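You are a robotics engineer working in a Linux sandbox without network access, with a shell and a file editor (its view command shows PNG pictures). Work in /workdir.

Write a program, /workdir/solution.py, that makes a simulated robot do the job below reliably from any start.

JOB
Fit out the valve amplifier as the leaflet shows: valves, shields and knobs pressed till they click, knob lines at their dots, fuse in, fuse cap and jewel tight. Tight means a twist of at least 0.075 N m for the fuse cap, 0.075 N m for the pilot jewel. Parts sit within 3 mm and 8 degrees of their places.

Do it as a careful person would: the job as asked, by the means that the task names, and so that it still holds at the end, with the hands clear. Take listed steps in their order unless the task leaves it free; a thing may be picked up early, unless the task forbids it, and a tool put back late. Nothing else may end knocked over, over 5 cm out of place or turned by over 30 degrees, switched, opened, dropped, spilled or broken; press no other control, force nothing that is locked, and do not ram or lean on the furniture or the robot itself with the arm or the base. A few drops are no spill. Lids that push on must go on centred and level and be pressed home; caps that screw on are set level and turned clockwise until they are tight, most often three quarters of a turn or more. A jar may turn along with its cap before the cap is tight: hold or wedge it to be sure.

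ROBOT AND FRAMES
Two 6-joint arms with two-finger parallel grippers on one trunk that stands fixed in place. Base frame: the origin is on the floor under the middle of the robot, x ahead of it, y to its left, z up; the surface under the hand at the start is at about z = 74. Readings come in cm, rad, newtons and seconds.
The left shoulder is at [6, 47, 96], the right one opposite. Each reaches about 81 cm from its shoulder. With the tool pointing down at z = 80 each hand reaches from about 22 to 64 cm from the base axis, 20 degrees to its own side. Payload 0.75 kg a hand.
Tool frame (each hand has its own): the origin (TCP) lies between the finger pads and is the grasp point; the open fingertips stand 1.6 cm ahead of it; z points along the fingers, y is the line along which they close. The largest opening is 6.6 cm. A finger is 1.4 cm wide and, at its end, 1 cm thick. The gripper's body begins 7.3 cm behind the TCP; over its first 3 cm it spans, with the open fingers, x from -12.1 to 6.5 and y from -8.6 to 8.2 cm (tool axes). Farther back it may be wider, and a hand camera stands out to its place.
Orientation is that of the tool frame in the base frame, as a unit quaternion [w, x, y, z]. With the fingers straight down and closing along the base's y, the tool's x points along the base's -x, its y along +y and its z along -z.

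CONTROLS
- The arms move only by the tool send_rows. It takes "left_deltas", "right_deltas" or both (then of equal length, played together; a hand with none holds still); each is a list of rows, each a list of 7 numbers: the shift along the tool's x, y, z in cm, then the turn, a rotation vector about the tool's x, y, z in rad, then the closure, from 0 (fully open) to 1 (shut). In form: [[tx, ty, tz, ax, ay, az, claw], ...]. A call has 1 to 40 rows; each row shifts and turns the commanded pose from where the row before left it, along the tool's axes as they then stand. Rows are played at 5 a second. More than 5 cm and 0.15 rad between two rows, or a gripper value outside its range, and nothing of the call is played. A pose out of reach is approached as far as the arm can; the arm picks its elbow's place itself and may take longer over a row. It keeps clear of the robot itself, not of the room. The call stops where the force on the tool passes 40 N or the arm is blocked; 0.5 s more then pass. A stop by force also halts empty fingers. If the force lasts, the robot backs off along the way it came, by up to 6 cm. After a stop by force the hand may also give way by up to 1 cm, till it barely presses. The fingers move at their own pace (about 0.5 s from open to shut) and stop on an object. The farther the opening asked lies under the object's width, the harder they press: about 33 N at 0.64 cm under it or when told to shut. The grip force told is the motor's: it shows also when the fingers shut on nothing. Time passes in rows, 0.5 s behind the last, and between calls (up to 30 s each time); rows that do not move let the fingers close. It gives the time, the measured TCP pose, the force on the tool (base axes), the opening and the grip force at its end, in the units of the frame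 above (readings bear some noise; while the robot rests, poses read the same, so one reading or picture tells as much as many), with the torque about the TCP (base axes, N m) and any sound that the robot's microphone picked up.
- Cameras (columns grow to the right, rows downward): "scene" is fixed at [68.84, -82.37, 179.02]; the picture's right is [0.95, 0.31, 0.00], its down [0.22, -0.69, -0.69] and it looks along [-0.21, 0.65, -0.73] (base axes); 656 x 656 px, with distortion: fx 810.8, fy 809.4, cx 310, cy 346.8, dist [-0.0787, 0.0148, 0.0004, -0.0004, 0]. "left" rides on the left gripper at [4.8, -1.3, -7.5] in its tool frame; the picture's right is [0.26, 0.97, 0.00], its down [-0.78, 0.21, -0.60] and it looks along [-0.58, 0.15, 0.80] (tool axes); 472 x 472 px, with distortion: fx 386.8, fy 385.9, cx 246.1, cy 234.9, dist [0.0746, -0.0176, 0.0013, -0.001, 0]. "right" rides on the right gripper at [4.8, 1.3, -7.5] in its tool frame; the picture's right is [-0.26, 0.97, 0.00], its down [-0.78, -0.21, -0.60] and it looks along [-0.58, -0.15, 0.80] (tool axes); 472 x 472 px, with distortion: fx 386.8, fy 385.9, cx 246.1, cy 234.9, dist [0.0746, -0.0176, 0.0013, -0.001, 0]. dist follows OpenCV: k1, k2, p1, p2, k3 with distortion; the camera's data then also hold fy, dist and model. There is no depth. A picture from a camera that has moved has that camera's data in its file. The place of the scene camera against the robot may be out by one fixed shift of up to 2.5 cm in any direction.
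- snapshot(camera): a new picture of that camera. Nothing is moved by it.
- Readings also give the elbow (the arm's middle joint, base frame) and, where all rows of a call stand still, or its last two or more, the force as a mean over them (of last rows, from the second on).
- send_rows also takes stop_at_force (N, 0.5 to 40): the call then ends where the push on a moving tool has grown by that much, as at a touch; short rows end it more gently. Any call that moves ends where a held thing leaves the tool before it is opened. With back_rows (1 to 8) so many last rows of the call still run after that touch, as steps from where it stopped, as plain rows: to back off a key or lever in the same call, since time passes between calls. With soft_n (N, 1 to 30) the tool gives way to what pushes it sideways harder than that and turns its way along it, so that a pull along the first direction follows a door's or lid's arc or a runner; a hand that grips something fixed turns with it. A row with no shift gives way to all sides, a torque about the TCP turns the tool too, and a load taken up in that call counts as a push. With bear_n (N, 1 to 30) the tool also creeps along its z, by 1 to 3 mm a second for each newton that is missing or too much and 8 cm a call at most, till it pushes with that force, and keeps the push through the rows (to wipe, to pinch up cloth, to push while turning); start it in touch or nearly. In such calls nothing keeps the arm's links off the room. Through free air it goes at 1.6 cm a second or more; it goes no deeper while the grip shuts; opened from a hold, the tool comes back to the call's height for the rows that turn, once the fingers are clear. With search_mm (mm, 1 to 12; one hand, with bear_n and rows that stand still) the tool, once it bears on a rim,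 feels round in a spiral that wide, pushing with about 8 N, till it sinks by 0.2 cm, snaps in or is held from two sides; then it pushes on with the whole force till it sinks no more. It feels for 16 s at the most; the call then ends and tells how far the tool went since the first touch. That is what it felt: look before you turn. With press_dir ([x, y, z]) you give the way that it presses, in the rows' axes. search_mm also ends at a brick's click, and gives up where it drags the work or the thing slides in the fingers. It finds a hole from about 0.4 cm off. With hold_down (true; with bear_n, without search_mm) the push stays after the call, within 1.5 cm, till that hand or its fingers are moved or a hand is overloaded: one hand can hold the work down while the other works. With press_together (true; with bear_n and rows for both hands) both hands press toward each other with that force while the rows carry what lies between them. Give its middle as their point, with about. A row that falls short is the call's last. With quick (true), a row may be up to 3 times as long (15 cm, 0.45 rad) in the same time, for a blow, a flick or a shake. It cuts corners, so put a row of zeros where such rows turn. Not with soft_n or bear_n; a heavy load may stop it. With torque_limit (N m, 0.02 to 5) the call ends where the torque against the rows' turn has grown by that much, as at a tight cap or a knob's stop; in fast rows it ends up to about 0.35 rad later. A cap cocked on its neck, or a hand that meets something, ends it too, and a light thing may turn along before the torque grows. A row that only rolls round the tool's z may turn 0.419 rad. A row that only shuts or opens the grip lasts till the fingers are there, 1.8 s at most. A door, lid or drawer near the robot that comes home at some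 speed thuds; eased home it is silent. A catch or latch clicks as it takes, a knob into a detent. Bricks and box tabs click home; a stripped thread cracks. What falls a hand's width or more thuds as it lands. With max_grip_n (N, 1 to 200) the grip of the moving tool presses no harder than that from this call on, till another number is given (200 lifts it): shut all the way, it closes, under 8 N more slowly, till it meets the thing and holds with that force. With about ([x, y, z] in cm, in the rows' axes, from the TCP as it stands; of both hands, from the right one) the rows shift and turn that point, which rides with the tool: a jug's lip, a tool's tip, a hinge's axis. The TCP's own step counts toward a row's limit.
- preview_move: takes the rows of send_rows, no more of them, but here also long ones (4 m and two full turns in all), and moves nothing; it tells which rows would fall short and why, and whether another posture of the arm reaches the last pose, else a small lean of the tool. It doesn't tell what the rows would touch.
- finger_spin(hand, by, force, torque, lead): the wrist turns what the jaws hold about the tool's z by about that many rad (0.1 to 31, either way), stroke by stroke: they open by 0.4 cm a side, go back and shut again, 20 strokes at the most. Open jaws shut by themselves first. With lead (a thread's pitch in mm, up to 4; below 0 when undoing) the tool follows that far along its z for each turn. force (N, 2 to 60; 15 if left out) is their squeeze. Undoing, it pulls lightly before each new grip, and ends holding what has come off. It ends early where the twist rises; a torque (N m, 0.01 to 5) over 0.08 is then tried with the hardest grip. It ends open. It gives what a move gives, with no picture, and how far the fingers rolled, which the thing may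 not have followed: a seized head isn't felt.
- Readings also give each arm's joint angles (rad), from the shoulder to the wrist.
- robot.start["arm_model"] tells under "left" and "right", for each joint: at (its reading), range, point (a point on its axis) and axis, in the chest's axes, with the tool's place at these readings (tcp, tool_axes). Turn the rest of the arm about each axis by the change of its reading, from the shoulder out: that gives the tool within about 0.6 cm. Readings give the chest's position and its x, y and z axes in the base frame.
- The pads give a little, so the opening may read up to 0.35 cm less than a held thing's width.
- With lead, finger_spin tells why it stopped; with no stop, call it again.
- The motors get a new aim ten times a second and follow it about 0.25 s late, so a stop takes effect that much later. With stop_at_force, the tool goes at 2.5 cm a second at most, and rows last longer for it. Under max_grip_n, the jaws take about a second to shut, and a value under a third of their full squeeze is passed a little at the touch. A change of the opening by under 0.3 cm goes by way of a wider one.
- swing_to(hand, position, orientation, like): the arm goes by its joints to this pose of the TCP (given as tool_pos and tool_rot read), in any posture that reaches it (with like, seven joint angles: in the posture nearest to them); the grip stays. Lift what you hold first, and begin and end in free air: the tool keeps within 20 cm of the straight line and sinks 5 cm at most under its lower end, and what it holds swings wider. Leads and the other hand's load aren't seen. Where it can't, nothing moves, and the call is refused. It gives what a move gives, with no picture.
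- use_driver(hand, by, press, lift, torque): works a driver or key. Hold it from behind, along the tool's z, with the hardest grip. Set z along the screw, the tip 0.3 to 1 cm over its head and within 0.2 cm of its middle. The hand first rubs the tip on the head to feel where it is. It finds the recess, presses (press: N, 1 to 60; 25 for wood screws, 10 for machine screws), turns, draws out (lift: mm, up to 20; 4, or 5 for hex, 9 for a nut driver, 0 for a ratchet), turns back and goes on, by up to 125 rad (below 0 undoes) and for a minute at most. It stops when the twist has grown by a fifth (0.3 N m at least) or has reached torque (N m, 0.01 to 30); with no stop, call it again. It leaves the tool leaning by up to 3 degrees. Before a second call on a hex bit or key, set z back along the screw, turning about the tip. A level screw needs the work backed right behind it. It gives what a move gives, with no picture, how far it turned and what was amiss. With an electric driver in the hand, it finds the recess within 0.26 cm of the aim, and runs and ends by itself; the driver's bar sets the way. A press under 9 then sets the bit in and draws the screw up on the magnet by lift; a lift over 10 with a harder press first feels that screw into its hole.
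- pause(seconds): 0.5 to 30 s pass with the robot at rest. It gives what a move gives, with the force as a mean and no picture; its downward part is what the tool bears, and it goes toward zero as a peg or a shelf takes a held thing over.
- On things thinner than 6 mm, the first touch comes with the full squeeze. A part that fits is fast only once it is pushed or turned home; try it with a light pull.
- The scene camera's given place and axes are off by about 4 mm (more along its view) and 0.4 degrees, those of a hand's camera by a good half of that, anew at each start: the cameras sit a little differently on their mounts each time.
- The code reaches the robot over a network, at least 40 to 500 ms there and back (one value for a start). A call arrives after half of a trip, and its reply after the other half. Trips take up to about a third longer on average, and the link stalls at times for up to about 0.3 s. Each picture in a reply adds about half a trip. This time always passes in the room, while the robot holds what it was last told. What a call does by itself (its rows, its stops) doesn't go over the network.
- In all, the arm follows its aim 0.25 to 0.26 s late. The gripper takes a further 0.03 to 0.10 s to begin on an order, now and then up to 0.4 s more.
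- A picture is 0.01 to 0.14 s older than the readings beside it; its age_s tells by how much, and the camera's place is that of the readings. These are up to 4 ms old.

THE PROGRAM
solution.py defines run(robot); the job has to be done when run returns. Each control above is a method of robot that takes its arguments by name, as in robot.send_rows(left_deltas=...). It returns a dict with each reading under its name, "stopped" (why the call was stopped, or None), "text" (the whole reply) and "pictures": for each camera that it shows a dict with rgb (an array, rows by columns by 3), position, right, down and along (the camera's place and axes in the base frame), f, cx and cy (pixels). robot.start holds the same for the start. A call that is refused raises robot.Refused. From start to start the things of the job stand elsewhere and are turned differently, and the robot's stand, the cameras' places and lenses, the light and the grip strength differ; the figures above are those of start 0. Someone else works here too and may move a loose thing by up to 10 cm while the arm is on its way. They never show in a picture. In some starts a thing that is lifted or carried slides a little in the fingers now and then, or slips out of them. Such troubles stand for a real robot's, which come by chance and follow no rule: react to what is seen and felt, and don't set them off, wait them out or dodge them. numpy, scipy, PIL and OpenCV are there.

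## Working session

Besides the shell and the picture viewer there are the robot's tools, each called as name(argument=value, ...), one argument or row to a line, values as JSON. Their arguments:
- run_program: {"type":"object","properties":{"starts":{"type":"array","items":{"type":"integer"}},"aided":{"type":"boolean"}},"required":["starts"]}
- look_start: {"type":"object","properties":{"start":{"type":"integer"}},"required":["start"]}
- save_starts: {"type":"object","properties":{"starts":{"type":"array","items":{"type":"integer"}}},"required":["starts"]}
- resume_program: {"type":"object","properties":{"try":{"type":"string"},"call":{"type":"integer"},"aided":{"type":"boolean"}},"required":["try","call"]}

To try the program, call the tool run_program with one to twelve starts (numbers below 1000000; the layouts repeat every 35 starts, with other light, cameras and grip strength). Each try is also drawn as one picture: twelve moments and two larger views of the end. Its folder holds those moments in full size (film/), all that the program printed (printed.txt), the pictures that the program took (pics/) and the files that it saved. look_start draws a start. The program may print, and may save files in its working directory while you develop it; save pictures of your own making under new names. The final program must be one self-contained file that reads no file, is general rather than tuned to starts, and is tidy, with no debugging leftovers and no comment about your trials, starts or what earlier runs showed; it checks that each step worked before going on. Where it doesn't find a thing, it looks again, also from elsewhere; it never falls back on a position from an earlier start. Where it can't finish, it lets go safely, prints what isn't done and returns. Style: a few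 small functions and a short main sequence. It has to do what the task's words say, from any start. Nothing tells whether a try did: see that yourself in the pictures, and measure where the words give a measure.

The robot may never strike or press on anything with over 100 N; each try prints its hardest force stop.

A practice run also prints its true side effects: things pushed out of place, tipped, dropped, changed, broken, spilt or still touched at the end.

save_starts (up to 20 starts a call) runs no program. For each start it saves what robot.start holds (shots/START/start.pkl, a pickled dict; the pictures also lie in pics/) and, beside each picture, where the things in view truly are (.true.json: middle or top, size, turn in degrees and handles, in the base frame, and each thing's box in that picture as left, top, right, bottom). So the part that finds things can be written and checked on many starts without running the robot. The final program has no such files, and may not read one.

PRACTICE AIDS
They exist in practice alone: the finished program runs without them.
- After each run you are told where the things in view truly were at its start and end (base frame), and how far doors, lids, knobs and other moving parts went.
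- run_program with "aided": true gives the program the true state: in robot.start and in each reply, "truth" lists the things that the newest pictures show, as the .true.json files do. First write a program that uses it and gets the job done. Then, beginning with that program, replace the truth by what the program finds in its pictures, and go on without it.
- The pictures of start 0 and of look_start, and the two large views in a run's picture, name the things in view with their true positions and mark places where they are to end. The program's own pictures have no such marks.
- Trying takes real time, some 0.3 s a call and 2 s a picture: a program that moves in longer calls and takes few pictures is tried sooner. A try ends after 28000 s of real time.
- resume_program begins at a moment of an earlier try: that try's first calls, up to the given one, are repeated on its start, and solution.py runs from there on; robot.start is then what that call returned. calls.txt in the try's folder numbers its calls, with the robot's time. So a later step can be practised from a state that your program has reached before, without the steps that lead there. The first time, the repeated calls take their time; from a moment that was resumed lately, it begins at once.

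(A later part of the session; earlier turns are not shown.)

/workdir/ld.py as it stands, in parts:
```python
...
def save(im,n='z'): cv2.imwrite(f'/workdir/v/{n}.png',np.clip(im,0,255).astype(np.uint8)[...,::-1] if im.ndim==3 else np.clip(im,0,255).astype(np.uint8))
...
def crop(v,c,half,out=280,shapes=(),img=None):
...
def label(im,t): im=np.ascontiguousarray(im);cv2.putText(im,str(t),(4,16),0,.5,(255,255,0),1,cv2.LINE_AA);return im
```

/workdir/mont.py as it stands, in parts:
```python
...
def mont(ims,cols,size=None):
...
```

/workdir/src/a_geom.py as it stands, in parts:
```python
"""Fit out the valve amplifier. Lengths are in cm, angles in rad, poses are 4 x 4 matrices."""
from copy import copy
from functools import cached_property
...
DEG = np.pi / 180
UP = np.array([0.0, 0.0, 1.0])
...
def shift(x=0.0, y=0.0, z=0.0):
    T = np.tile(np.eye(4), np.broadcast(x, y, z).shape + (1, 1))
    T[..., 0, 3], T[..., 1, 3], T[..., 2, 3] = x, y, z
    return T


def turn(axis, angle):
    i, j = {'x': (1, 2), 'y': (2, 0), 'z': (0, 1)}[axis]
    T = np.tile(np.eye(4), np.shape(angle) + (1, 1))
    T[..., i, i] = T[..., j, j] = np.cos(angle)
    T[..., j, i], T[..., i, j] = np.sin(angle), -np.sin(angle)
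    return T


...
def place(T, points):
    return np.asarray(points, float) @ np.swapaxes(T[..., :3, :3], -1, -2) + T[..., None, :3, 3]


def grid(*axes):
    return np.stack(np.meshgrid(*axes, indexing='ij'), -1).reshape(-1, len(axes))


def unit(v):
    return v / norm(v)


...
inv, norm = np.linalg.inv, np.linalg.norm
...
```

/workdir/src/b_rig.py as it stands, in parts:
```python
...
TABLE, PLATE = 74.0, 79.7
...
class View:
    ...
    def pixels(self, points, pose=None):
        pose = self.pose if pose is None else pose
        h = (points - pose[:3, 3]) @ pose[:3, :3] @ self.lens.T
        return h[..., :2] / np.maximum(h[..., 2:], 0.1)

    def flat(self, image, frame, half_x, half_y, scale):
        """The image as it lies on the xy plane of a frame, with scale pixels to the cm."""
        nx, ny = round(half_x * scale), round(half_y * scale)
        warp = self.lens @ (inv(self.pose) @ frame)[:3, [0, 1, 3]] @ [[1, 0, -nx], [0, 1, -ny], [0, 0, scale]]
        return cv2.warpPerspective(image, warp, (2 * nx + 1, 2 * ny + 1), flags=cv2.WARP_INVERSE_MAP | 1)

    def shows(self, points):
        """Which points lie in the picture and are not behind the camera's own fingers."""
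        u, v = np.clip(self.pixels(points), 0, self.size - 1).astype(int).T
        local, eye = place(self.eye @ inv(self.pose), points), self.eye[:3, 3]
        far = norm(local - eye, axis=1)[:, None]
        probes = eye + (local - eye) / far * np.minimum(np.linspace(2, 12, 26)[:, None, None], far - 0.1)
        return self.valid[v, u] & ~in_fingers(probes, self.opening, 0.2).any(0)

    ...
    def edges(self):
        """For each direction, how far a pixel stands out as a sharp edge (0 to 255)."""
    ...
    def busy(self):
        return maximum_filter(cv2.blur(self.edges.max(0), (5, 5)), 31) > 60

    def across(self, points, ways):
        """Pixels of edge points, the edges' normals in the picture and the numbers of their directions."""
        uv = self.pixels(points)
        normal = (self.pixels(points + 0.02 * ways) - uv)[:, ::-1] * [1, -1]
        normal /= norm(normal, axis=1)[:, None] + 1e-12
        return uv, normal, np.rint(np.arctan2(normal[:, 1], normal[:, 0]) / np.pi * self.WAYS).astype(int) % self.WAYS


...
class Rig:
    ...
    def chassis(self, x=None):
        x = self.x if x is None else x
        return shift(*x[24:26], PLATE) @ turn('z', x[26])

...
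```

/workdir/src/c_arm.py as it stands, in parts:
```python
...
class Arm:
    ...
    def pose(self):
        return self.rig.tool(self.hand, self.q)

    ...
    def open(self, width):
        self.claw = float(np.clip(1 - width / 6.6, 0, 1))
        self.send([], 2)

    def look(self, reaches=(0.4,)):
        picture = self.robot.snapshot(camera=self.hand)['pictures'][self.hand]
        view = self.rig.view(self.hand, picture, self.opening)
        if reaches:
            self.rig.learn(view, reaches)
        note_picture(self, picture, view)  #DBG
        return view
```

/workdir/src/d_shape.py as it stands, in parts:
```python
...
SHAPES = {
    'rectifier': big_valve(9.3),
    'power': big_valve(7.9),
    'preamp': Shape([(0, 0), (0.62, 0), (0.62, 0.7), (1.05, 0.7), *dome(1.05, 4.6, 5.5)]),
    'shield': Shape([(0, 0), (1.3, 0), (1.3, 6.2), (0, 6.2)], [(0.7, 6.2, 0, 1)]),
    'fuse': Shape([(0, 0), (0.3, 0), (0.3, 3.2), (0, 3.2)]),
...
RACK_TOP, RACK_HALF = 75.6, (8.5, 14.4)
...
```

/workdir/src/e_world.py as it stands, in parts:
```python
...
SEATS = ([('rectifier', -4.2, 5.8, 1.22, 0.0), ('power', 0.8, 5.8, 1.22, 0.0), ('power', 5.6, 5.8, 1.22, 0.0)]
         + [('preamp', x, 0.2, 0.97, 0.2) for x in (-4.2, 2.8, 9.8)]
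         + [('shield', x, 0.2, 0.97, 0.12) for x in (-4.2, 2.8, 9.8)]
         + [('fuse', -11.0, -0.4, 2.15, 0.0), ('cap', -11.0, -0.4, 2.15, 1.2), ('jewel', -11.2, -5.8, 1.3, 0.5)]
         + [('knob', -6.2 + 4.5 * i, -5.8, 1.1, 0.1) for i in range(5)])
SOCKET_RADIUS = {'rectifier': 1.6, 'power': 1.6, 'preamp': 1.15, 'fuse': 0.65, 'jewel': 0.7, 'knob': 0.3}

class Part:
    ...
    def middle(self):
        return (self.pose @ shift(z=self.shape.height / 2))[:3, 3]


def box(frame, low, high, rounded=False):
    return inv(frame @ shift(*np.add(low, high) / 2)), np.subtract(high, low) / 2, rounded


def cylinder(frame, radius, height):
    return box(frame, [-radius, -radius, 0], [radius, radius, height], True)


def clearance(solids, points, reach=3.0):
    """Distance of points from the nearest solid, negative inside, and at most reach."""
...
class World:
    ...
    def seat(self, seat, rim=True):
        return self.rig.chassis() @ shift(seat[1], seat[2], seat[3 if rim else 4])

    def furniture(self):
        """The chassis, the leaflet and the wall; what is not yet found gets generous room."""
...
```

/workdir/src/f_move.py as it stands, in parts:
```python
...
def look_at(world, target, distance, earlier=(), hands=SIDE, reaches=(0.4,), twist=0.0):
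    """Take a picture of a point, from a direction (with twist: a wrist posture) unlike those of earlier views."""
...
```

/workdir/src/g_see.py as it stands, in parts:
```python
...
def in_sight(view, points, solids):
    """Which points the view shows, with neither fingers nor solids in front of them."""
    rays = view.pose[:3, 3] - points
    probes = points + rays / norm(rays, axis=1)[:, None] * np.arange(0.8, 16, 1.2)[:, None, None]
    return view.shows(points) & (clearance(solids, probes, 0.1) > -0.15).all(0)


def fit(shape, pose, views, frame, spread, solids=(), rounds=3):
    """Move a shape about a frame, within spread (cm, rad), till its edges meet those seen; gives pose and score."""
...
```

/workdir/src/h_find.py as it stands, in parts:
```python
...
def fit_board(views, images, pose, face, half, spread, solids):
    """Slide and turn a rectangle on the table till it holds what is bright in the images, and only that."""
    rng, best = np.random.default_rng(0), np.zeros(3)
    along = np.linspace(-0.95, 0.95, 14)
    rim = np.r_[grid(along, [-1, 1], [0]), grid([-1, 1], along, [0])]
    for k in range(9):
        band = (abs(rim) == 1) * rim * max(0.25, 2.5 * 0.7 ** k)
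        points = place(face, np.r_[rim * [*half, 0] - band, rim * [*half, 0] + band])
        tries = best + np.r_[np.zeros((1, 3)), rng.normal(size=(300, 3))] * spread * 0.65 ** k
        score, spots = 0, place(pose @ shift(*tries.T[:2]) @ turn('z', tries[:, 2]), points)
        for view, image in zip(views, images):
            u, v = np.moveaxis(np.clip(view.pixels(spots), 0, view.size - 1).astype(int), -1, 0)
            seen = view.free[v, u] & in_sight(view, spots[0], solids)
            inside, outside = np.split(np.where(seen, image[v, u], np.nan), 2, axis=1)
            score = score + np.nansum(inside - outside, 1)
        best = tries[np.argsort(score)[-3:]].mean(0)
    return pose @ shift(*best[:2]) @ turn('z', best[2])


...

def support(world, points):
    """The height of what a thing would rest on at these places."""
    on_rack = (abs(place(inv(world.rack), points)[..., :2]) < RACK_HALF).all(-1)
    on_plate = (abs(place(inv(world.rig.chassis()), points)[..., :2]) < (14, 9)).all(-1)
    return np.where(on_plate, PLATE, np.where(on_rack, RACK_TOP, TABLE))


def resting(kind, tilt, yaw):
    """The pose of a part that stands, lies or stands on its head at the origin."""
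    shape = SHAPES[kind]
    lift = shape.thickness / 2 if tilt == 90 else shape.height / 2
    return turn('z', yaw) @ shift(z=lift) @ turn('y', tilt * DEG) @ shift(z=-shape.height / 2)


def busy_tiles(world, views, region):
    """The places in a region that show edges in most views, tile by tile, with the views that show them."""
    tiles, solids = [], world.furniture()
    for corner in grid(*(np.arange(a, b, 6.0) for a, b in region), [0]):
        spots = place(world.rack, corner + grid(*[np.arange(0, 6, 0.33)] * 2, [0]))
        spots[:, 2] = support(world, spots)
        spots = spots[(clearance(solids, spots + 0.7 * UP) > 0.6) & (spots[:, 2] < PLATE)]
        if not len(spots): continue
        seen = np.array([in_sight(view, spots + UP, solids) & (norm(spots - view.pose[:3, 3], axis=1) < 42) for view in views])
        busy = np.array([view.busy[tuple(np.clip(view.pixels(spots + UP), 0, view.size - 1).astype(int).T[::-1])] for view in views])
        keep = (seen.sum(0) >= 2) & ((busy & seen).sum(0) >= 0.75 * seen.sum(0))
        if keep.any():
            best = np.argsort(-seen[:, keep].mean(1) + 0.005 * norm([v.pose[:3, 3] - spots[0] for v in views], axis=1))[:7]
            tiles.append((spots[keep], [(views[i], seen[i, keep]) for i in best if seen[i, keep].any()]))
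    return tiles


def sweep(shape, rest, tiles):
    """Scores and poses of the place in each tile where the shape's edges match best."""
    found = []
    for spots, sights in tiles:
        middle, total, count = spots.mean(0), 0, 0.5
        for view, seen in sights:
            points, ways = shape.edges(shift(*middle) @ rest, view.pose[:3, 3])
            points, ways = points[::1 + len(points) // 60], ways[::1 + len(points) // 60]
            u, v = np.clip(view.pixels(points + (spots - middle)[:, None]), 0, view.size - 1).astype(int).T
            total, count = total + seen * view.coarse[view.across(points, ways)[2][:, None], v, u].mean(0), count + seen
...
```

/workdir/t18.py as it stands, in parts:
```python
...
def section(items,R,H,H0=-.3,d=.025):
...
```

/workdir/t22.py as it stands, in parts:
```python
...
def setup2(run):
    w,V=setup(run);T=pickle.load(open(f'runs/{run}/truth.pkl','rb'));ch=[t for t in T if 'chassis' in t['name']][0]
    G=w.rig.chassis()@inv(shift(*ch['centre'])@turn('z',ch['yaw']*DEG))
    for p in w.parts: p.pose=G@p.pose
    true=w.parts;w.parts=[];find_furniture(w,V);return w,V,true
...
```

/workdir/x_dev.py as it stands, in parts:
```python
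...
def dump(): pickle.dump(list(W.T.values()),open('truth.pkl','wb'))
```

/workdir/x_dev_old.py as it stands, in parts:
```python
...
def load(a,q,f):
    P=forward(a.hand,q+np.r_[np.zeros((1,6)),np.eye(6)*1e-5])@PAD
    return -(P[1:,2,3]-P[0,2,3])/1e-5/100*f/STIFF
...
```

```bash
cd /workdir && python - <<'E'
s=open('src/h_find.py').read()
s=s[:s.index('def support(')]+'''def support(world, points):
    """The height of what a thing would rest on at these places."""
    on_rack = (abs(place(inv(world.rack), points)[..., :2]) < RACK_HALF).all(-1)
    on_plate = (abs(place(inv(world.rig.chassis()), points)[..., :2]) < (14, 9)).all(-1)
    return np.where(on_plate, PLATE, np.where(on_rack, RACK_TOP, TABLE))


def bench(world, spacing):
    """Places on the table, the rack and the chassis where a loose part may be."""
    spots = grid(np.arange(-26, 44, spacing), np.arange(-21.5, 30, spacing), [0])
    spots = place(world.rack, spots[spots @ [0.65, 0.76, 0] > -20])
    spots[:, 2] = support(world, spots)
    chassis_x, leaflet_x = (place(inv(frame), spots)[:, 0] for frame in (world.rig.chassis(), world.leaflet))
    return spots[(clearance(world.furniture(), spots + UP) > 0.5) & ((leaflet_x < 2) | (spots[:, 2] == PLATE)) & (chassis_x < 14)]


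def resting(kind, tilt, yaw):
    """The pose of a part that stands, lies or stands on its head at the origin."""
    shape = SHAPES[kind]
    lift = shape.thickness / 2 if tilt == 90 else shape.height / 2
    return turn('z', yaw) @ shift(z=lift) @ turn('y', tilt * DEG) @ shift(z=-shape.height / 2)


def sightings(world, views, spots):
    solids = world.furniture()
    return np.array([in_sight(view, spots + UP, solids) & (norm(spots - view.pose[:3, 3], axis=1) < 42) for view in views])


def busy_tiles(world, views, spots):
    """The places that show edges in most views, tile by tile, with the views that show them."""
    busy, free = (np.array([view.sample(getattr(view, name), spots + UP) for view in views]) for name in ('busy', 'free'))
    spots = spots[((busy & free).sum(0) >= np.maximum(2, 0.6 * free.sum(0)))
                  & (clearance([cylinder(p.pose, p.shape.radius, p.shape.height) for p in world.parts], spots + UP) > 0.6)]
    tiles, numbers = [], spots // [6, 6, 1] @ [1, 100, 10000]
    for tile in (spots[numbers == number] for number in np.unique(numbers)):
        seen = sightings(world, views, tile)
        best = np.argsort(0.005 * norm([view.pose[:3, 3] - tile[0] for view in views], axis=1) - seen.mean(1))[:6]
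        tiles.append((tile, [(views[i], seen[i]) for i in best if seen[i].any()]))
    return [tile for tile in tiles if len(tile[1]) >= 2]


def sweep(kind, tilt, tiles, count):
    """The parts of a kind, at a tilt, whose edges would best match those in the pictures."""
    shape, found, parts = SHAPES[kind], [], []
    for yaw in np.arange(0, 360, 20 if shape.height > 4 else 30) * DEG if tilt == 90 else [0]:
        rest = resting(kind, tilt, yaw)
        for spots, sights in tiles:
            middle, total, views = spots.mean(0), 0, 0.7
            for view, seen in sights:
                points, ways = shape.edges(shift(*middle) @ rest, view.pose[:3, 3])
                points, ways = points[::1 + len(points) // 50], ways[::1 + len(points) // 50]
                hits = view.sample(view.coarse, points + (spots - middle)[:, None], view.across(points, ways)[2])
                total, views = total + seen * hits.mean(1), views + seen
            score = total / views
            for _ in range(3):
                best = score.argmax()
                found.append((score[best], spots[best], rest))
                score[norm(spots - spots[best], axis=1) < 1.8] = -9
    for _, spot, rest in sorted(found, key=lambda f: -f[0]):
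        part = Part(kind, shift(*spot) @ rest)
        if len(parts) < count and all(norm(part.middle - other.middle) > 1.8 for other in parts):
            parts.append(part)
    half = shift(z=shape.height / 2)
    return parts + [Part(kind, part.pose @ half @ turn('x', np.pi) @ inv(half)) for part in parts if tilt == 90]


def colours(part, views, solids):
    """A part's brightness against its surroundings, and its redness, where its paint tells most."""
    centre = place(part.pose, [[0, 0, {'jewel': 1.8, 'knob': 1.0, 'cap': 1.2}.get(part.kind, 2.0)]])[0]
    angles, axis, found = np.arange(12) * np.pi / 6, part.pose[:3, 2], []
    circle = np.c_[np.cos(angles), np.sin(angles), 0 * angles]
    for view in views:
        ray = unit(view.pose[:3, 3] - centre)
        skin = centre + unit(ray - axis * (ray @ axis)) * (1.5 if part.shape.height > 7 else 0)
        if in_sight(view, skin[None], solids)[0]:
            red, green, blue = np.median(view.sample(view.rgb, skin + 0.25 * circle), 0) + 4
            around = np.median(view.sample(view.rgb, centre + (part.shape.radius + 1.2) * circle)[:, 2]) + 4
            found.append((blue / around, (red - green) / (red + green)))
    return np.median(found, 0) if found else (0.45, 0.1)


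def refit(world, part, views, spread=0.3):
    """Bring a resting part's pose into line with the pictures; tells how sure they make it."""
    views = sorted((view for view in views if view.shows(part.middle[None])[0]),
                   key=lambda view: norm(view.pose[:3, 3] - part.middle))[:6]
    if not views:
        return 0.0
    solids, swing = world.solids(part), part.lying * spread / part.shape.height ** 0.5
    part.pose, score = fit(part.shape, part.pose, views, shift(*part.middle), [spread, spread, 0.08, 0, 0, swing], solids)
    bright, red = part.look = colours(part, views, solids)
    paint = {'cap': 0.45 - bright, 'jewel': red - 0.3, 'rectifier': red - 0.15, 'power': 0.15 - red}
    return score + np.clip(paint.get(part.kind, min(bright - 0.4, 0.3 - red, 0.0)), -0.15, 0.05)


def missing(world):
    return Counter(seat[0] for seat in SEATS) - Counter(part.kind for part in world.parts)


def find_parts(world, views, spots):
    """Add to the world those of its missing parts that the views show at these places, the surest first."""
    candidates = [Part(kind, world.rack @ shift(x, y, -depth)) for kind, xs, y, depth in RACK_HOLES for x in xs
                  if kind in missing(world)]
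    scored = [(refit(world, part, views) + 0.05, part) for part in candidates]
    for tilts, enough in (([], 0.35), ([0], 0.3), ([180, 90], 0.19)):
        tiles = busy_tiles(world, views, spots) if tilts and missing(world) else []
        scored += [(refit(world, part, views), part) for kind, count in missing(world).items() for tilt in tilts
                   if tilt != 180 or kind in ('knob', 'cap') for part in sweep(kind, tilt, tiles, count + 3)]
        for score, part in sorted(scored, key=lambda pair: -pair[0]):
            axis = place(part.pose, np.linspace([0, 0, 0], [0, 0, part.shape.height], 5))
            others = [cylinder(p.pose, p.shape.thickness / 2, p.shape.height) for p in world.parts]
            if score > enough and part.kind in missing(world) and clearance(others, axis).min() > 0.3 * part.shape.thickness:
                part.score = score  #DBG
                world.parts.append(part)
    world.scored = scored  #DBG


def survey(world, spots, views=()):
    """Look at these places till each has been seen from three sides, and find the missing parts there."""
    views, marks, tried = list(views), spots[::97], 0.0
    while missing(world):
        seen = sightings(world, views, marks) if views else np.zeros((0, len(marks)), bool)
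        want = np.maximum(3 - seen.sum(0) - tried, 0)
        near = norm(marks - marks[:, None], axis=-1) < 9
        best = (near @ want).argmax()
        if near[best] @ want < 4:
            return find_parts(world, views, spots)
        tried = tried + 0.6 * near[best]
        views += filter(None, [look_at(world, marks[best] + UP, 29, [v for v, s in zip(views, seen[:, best]) if s])])
'''
open('src/h_find.py','w').write(s)
s=open('src/b_rig.py').read()
s=s.replace('''    def flat(self''','''    def sample(self, image, points, *layer):
        u, v = np.moveaxis(np.clip(self.pixels(points), 0, self.size - 1).astype(int), -1, 0)
        return image[(*layer, v, u)]

    def flat(self''').replace("        u, v = np.clip(self.pixels(points), 0, self.size - 1).astype(int).T\n        local","        local").replace("return self.valid[v, u] & ~in_f","return self.sample(self.valid, points) & ~in_f")
s=s.replace("(5, 5)), 31) > 60","(5, 5)), 25) > 60")
open('src/b_rig.py','w').write(s)
s=open('src/h_find.py').read()
s=s.replace("""            u, v = np.moveaxis(np.clip(view.pixels(spots), 0, view.size - 1).astype(int), -1, 0)
            seen = view.free[v, u] & in""","            seen = view.sample(view.free, spots) & in").replace("image[v, u], np.nan","view.sample(image, spots), np.nan")
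open('src/h_find.py','w').write(s)
s=open('src/e_world.py').read()
s=s.replace('''        return (self.pose @ shift(z=self.shape.height / 2))[:3, 3]
''','''        return (self.pose @ shift(z=self.shape.height / 2))[:3, 3]

    @property
    def lying(self):
        return abs(self.pose[2, 2]) < 0.5
''').replace("SOCKET_RADIUS =","""# Holes in the rack: kind, the x of each, their y and their depth.
RACK_HOLES = [(kind, (-5.65, 0, 5.65), y, depth) for kind, y, depth in
              [('rectifier', 12, 1.1), ('power', 12, 1.1), ('preamp', 2.4, 0.7)]] + [('fuse', (0,), -2.4, 1.2)]
SOCKET_RADIUS =""")
open('src/e_world.py','w').write(s)
s=open('src/a_geom.py').read()
s=s.replace("from copy import copy","from collections import Counter\nfrom copy import copy")
open('src/a_geom.py','w').write(s)
E
cat > t23.py <<'E'
from t22 import *
for run in sorted(glob.glob('runs/02[23]_*'))[int(sys.argv[1])::2]:
    run=run[5:];w,V,true=setup2(run);t=time.time();S=bench(w,.33);find_parts(w,V,S[S[:,2]<PLATE]);o=[]
    for p in w.parts:
        n=min(true,key=lambda q:norm((q.middle-p.middle)[:2]));d=norm((n.middle-p.middle));ok=n.kind==p.kind and d<1 and abs(n.pose[2,2]-p.pose[2,2])<.3
        o.append('%s%s %.2f%s'%(p.kind[:3],{1:'',0:'L',-1:'I'}[round(p.pose[2,2])],p.score,('(%.2f)'%p.look[1] if p.shape.height>7 else '')+('' if ok else '?' if p.kind in('cap','jewel') and d>1 else ' WRONG%s'%place(inv(w.rack),p.middle[None])[0].round(1))))
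    F=sorted([(round(s,2),p.kind[:3],round(p.pose[2,2])) for s,p in w.scored if min(norm((q.middle-p.middle)[:2])-q.lying*q.shape.height/2 for q in w.parts)>2])[::-1][:3]
    print(run,'%.0fs'%(time.time()-t),dict(missing(w)),', '.join(o),'FALSE',F)
    pickle.dump([(p.kind,p.pose) for p in w.parts]+[w.rack,w.leaflet],open(f'runs/{run}/found.pkl','wb'))
E
export OMP_NUM_THREADS=1 OPENBLAS_NUM_THREADS=1; time (python t23.py 0 & python t23.py 1; wait) 2>&1 | sed 's/np.float64//g'
```

```text
022_start11 21s {} fus 0.58, pre 0.54, pre 0.45, cap 0.61?, jew 0.54?, kno 0.51, kno 0.51, kno 0.45, kno 0.43, pow 0.43(0.02), shi 0.43, pow 0.43(0.00), shi 0.41, shi 0.41, rec 0.39(0.18), pre 0.39, knoI 0.60 FALSE [((0.24), 'kno', -1), ((0.2), 'kno', 0), ((0.19), 'kno', 1)]
023_start16 50s {'jewel': 1} fus 0.56, pow 0.46(0.09), pre 0.39, pre 0.36, cap 0.59?, kno 0.49, shi 0.46, kno 0.45, shi 0.43, shi 0.43, kno 0.42, kno 0.41, kno 0.39, powL 0.45(-0.01), recL 0.37(0.23), pre 0.29 FALSE [((0.24), 'pre', 0), ((0.22), 'pow', 1), ((0.2), 'pow', 1)]
023_start23 46s {'jewel': 1} fus 0.40, pow 0.40(0.12), rec 0.35(0.19), kno 0.47, kno 0.42, cap 0.41, shi 0.39, kno 0.39, shi 0.37, kno 0.36, shi 0.35, pre 0.33, pre 0.32, powL 0.43(-0.00), knoL 0.32, preL 0.24 WRONG[19.2 23.3 -0.7] FALSE [((0.2), 'pre', 1), ((0.19), 'pow', 1), ((0.16), 'pre', 0)]
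023_start34 30s {'rectifier': 1} fus 0.55, pre 0.42, pre 0.40, pre 0.37, cap 0.58, jew 0.43?, kno 0.42, shi 0.39, kno 0.39, pow 0.39(-0.04), shi 0.38, kno 0.38, kno 0.37, shi 0.36, pow 0.32(0.13) WRONG[12.5 19.9  2.3], knoL 0.34 FALSE [((0.28), 'kno', 0), ((0.27), 'kno', 0), ((0.19), 'pow', 1)]
023_start7 25s {} fus 0.59, pow 0.42(0.13), pre 0.39, pre 0.36, cap 0.59?, jew 0.49?, kno 0.46, kno 0.46, kno 0.45, kno 0.44, shi 0.41, pow 0.40(0.00), kno 0.40, shi 0.38, shi 0.35, pre 0.31, recL 0.45(0.24) FALSE [((0.21), 'pre', 1), ((0.2), 'pow', 1), ((0.19), 'pow', 1)]
022_start1 50s {'rectifier': 1} fus 0.45, pow 0.39(-0.04), shi 0.35, jew 0.35?, pow 0.35(0.10), cap 0.35?, pre 0.34, shi 0.33, kno 0.32, kno 0.32, pre 0.31, kno 0.29, shiL 0.29 WRONG[20.3 17.9 -0.6], pre 0.29, knoL 0.28, kno 0.23 FALSE [((0.28), 'pow', 1), ((0.24), 'shi', 1), ((0.22), 'shi', 0)]
023_start14 58s {} fus 0.52, pow 0.36(0.09), jew 0.45?, kno 0.41, shi 0.35, pow 0.35(-0.01), pre 0.33, kno 0.30, knoI 0.56, recL 0.30(0.24), pre 0.29, capI 0.28?, pre 0.28, knoL 0.27, knoL 0.26, shi 0.25, shi 0.24 FALSE [((0.25), 'cap', -1), ((0.2), 'pow', 1), ((0.19), 'pow', 1)]
023_start20 50s {'jewel': 1} fus 0.49, pre 0.37, kno 0.48, kno 0.48, kno 0.44, kno 0.43, cap 0.41?, shi 0.40, shi 0.35, pre 0.35, shi 0.33, pre 0.32, knoI 0.59, powL 0.38(-0.01), powL 0.34(-0.02), rec 0.23(0.13) FALSE [((0.2), 'pow', 1), ((0.2), 'pow', 1), ((0.19), 'pow', 1)]
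023_start27 40s {} fus 0.49, rec 0.42(0.22), pre 0.41, pre 0.39, kno 0.46, cap 0.45?, jew 0.40?, kno 0.37, shi 0.36, kno 0.36, shi 0.34, shi 0.34, knoI 0.54, powL 0.36(0.03), pow 0.29(-0.01), pre 0.28, knoL 0.25 FALSE [((0.22), 'pre', 0), ((0.22), 'pow', 0), ((0.21), 'pow', 0)]
023_start4 30s {'jewel': 1} fus 0.48, cap 0.53, kno 0.40, pow 0.39(-0.03), kno 0.38, shi 0.38, kno 0.37, rec 0.36(0.17), kno 0.36, kno 0.35, shi 0.35, pre 0.34, shi 0.34, pre 0.32, pre 0.32, powL 0.39(-0.01) FALSE [((0.21), 'pow', 1), ((0.19), 'pow', 1), ((0.19), 'pow', 1)]
real	3m59.317s
user	6m53.452s
sys	0m0.995s
```

```bash
cd /workdir && cat > t25.py <<'E'
from t22 import *
ims=[]
def red2(part,views,solids):
    out=[]
    a,h=grid(np.arange(16)*np.pi/8,[1.5,2.1,2.7]).T;N=np.c_[np.cos(a),np.sin(a),0*a];P=place(part.pose,N*1.55+h[:,None]*UP);N=N@part.pose[:3,:3].T
    for v in views:
        R=v.pose[:3,3]-P;ok=((R*N).sum(1)/norm(R,axis=1)>.25)&in_sight(v,P,solids)
        if ok.sum()>2:
            r,g,b=v.sample(v.rgb,P[ok]).T+6.;out.append(np.median((r-g)/(r+g)))
    return np.array(out)
for run in ('022_start1','023_start34','023_start20','023_start23','023_start7'):
    w,V,true=setup2(run);w.parts=true
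    for p in true:
        if p.shape.height>7 and not p.lying:
            s=refit(w,p,V);vs=sorted((v for v in V if v.shows(p.middle[None])[0]),key=lambda v:norm(v.pose[:3,3]-p.middle))[:6]
            print(run,p.kind,round(s,2),round(p.look[1],2),red2(p,vs,w.solids(p)))
            if p.kind=='rectifier' or p.look[1]>.08: ims+=[label(crop(v,place(p.pose,[[0,0,3]])[0],5,160),p.kind[:3]+run[9:]) for v in (vs*3)[:5]]
save(mont(ims,10))
E
python t25.py
```

```text
022_start1 rectifier 0.17 0.05 [0.01 0.03 0.14 0.13 0.01]
022_start1 power 0.38 -0.04 [-0.05 -0.03 -0.04 -0.04 -0.06]
022_start1 power 0.32 0.1 [0.09 0.08 0.08 0.08 0.08]
023_start34 rectifier 0.29 0.13 [0.08 0.04 0.07 0.09 0.1  0.14]
023_start34 power 0.39 -0.04 [-0.02 -0.03 -0.03 -0.03 -0.04 -0.03]
023_start20 rectifier 0.27 0.15 [ 0.09  0.11 -0.02  0.09  0.12  0.15]
023_start23 rectifier 0.34 0.2 [0.15 0.14 0.17 0.17 0.19]
023_start23 power 0.35 0.12 [0.11 0.12 0.11 0.11]
023_start7 power 0.4 -0.02 [-0.01 -0.01  0.   -0.01  0.  ]
023_start7 power 0.42 0.12 [0.12 0.11 0.12 0.12 0.11]
```

View /workdir/v/z.png

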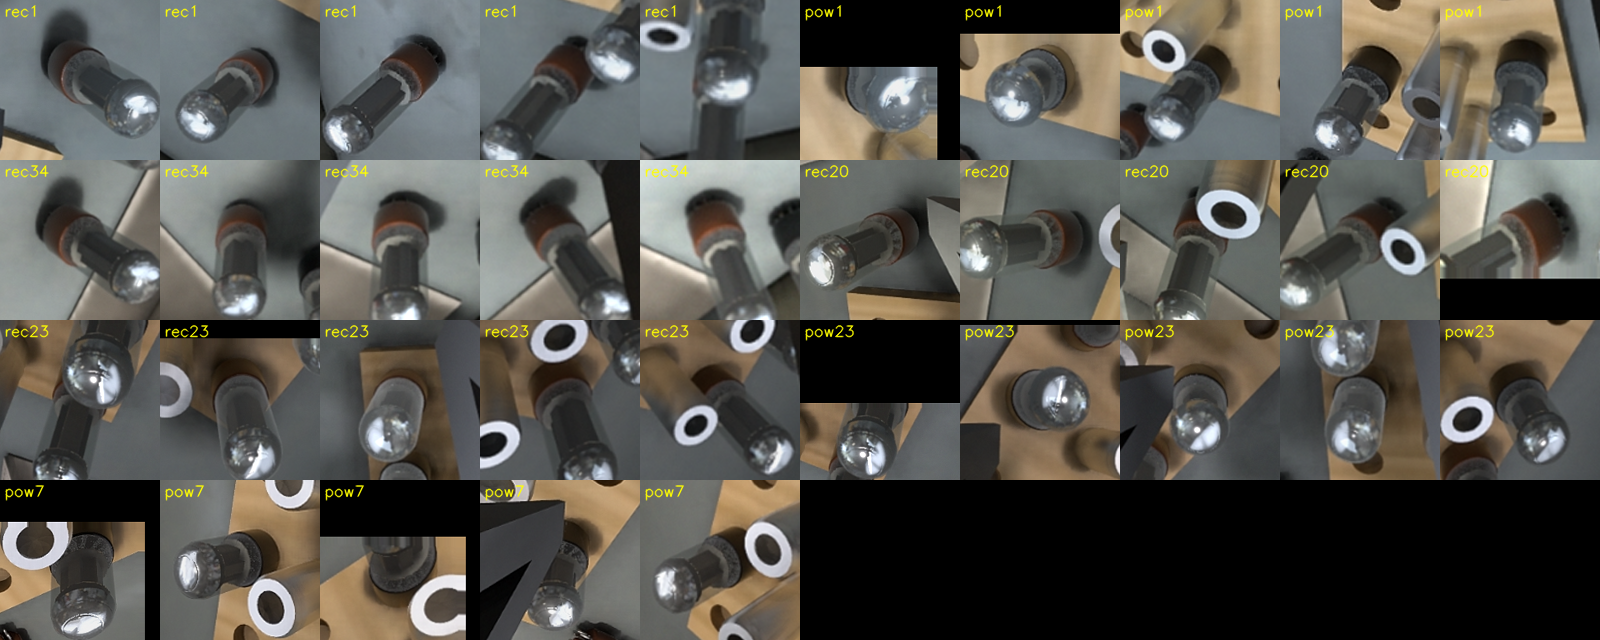

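```bash
cd /workdir && cat > t25.py <<'E'
from t22 import *
def red2(part,views,solids):
    out=[]
    a,h=grid(np.arange(16)*np.pi/8,[2.4,2.8,3.1]).T;N=np.c_[np.cos(a),np.sin(a),0*a];P=place(part.pose,N*1.55+h[:,None]*UP);N=N@part.pose[:3,:3].T
    for v in views:
        R=v.pose[:3,3]-P;ok=((R*N).sum(1)/norm(R,axis=1)>0)&in_sight(v,P,solids)
        if ok.sum()>2:
            r,g,b=v.sample(v.rgb,P[ok]).T+6.;out.append(np.percentile((r-2*g+b)/(r+g+b),75))
    return np.array(out)
I={}
for run in ('022_start1','023_start34','023_start20','023_start23','023_start7','023_start16'):
    w,V,true=setup2(run);w.parts=true
    for p in true:
        if p.kind in('rectifier','power','preamp'):
            if p.lying: p.pose=[q for k,q in pickle.load(open(f'runs/{run}/found.pkl','rb'))[:-2] if norm(Part(k,q).middle-p.middle)<1.5][0]
            s=refit(w,p,V);vs=sorted((v for v in V if v.shows(p.middle[None])[0]),key=lambda v:norm(v.pose[:3,3]-p.middle))[:6]
            if p.kind!='preamp': print(run,p.kind,p.lying,round(s,2),red2(p,vs,w.solids(p)))
            I.setdefault(p.kind,[]).append((p.pose,[v for v in vs if in_sight(v,p.middle[None],w.solids(p))[0]],p.shape,[]))
def pad(ims):
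    H=max(len(i) for i in ims);return np.hstack([np.pad(i,((H-len(i),0),(0,6),(0,0))) for i in ims])
save(pad([label(section([i for i in I[k] if (i[0][2,2]>.5)==u] or I[k],1.9,SHAPES[k].height+.3),k) for k in I for u in (1,0)]))
E
python t25.py
```

```text
022_start1 rectifier False 0.17 [0.03 0.06 0.08 0.08 0.07]
022_start1 power False 0.38 [-0.   -0.01  0.01  0.    0.01  0.  ]
022_start1 power False 0.32 [-0.01 -0.01 -0.01 -0.01 -0.01 -0.03]
023_start34 rectifier False 0.29 [0.05 0.05 0.06 0.06 0.08 0.08]Traceback (most recent call last):
  File "/workdir/t25.py", line 15, in <module>
    if p.lying: p.pose=[q for k,q in pickle.load(open(f'runs/{run}/found.pkl','rb'))[:-2] if norm(Part(k,q).middle-p.middle)<1.5][0]
                       ~~~~~~~~~~~~~~~~~~~~~~~~~~~~~~~~~~~~~~~~~~~~~~~~~~~~~~~~~~~~~~~~~~~~~~~~~~~~~~~~~~~~~~~~~~~~~~~~~~~~~~~~~~^^^
IndexError: list index out of range
```

View /workdir/v/z.png

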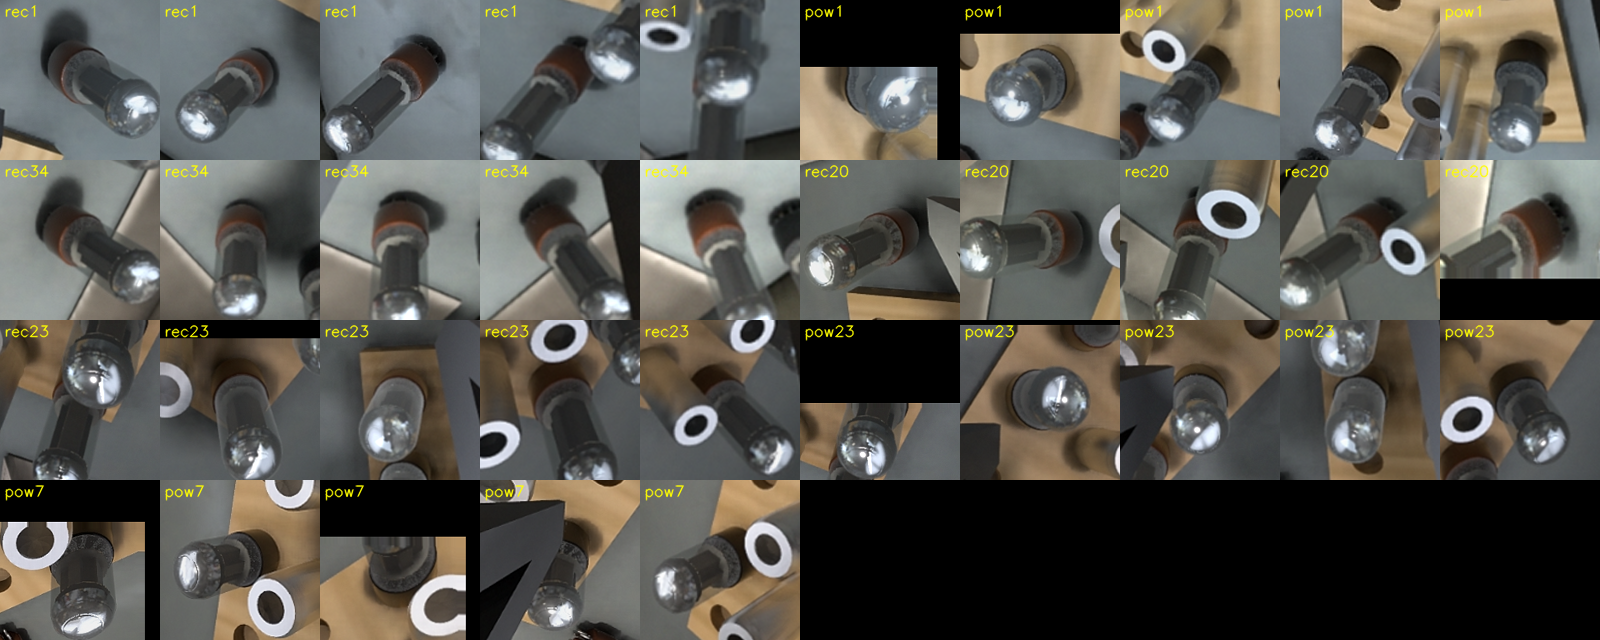

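```bash
cd /workdir && sed -i "s/if norm(Part(k,q).middle-p.middle)<1.5\]\[0\]/if norm(Part(k,q).middle-p.middle)<1.5].__add__([p.pose])[0]/" t25.py && python t25.py | tail -14
```

```text
023_start34 power True 0.14 [0. 0. 0. 0. 0.]
023_start34 power False 0.39 [-0.01 -0.01  0.   -0.01 -0.01 -0.02]
023_start20 rectifier False 0.27 [0.05 0.05 0.06 0.04 0.06 0.06]
023_start20 power True 0.34 [ 0.01 -0.02 -0.    0.    0.01  0.  ]
023_start20 power True 0.38 [0.   0.   0.01 0.   0.   0.  ]
023_start23 rectifier False 0.34 [0.05 0.04 0.05 0.05 0.07]
023_start23 power True 0.45 [0.   0.02 0.01 0.01 0.01 0.02]
023_start23 power False 0.35 [ 0.01 -0.    0.    0.   -0.01]
023_start7 rectifier True 0.46 [0.11 0.12 0.12 0.1  0.11 0.12]
023_start7 power False 0.4 [0.   0.   0.01 0.01 0.  ]
023_start7 power False 0.42 [0.02 0.01 0.01 0.01 0.   0.  ]
023_start16 rectifier True 0.39 [0.09 0.11 0.09 0.11 0.1  0.1 ]
023_start16 power True 0.46 [0.02 0.02 0.02 0.02 0.02 0.02]
023_start16 power False 0.4 [ 0.    0.    0.    0.   -0.01  0.01]
```

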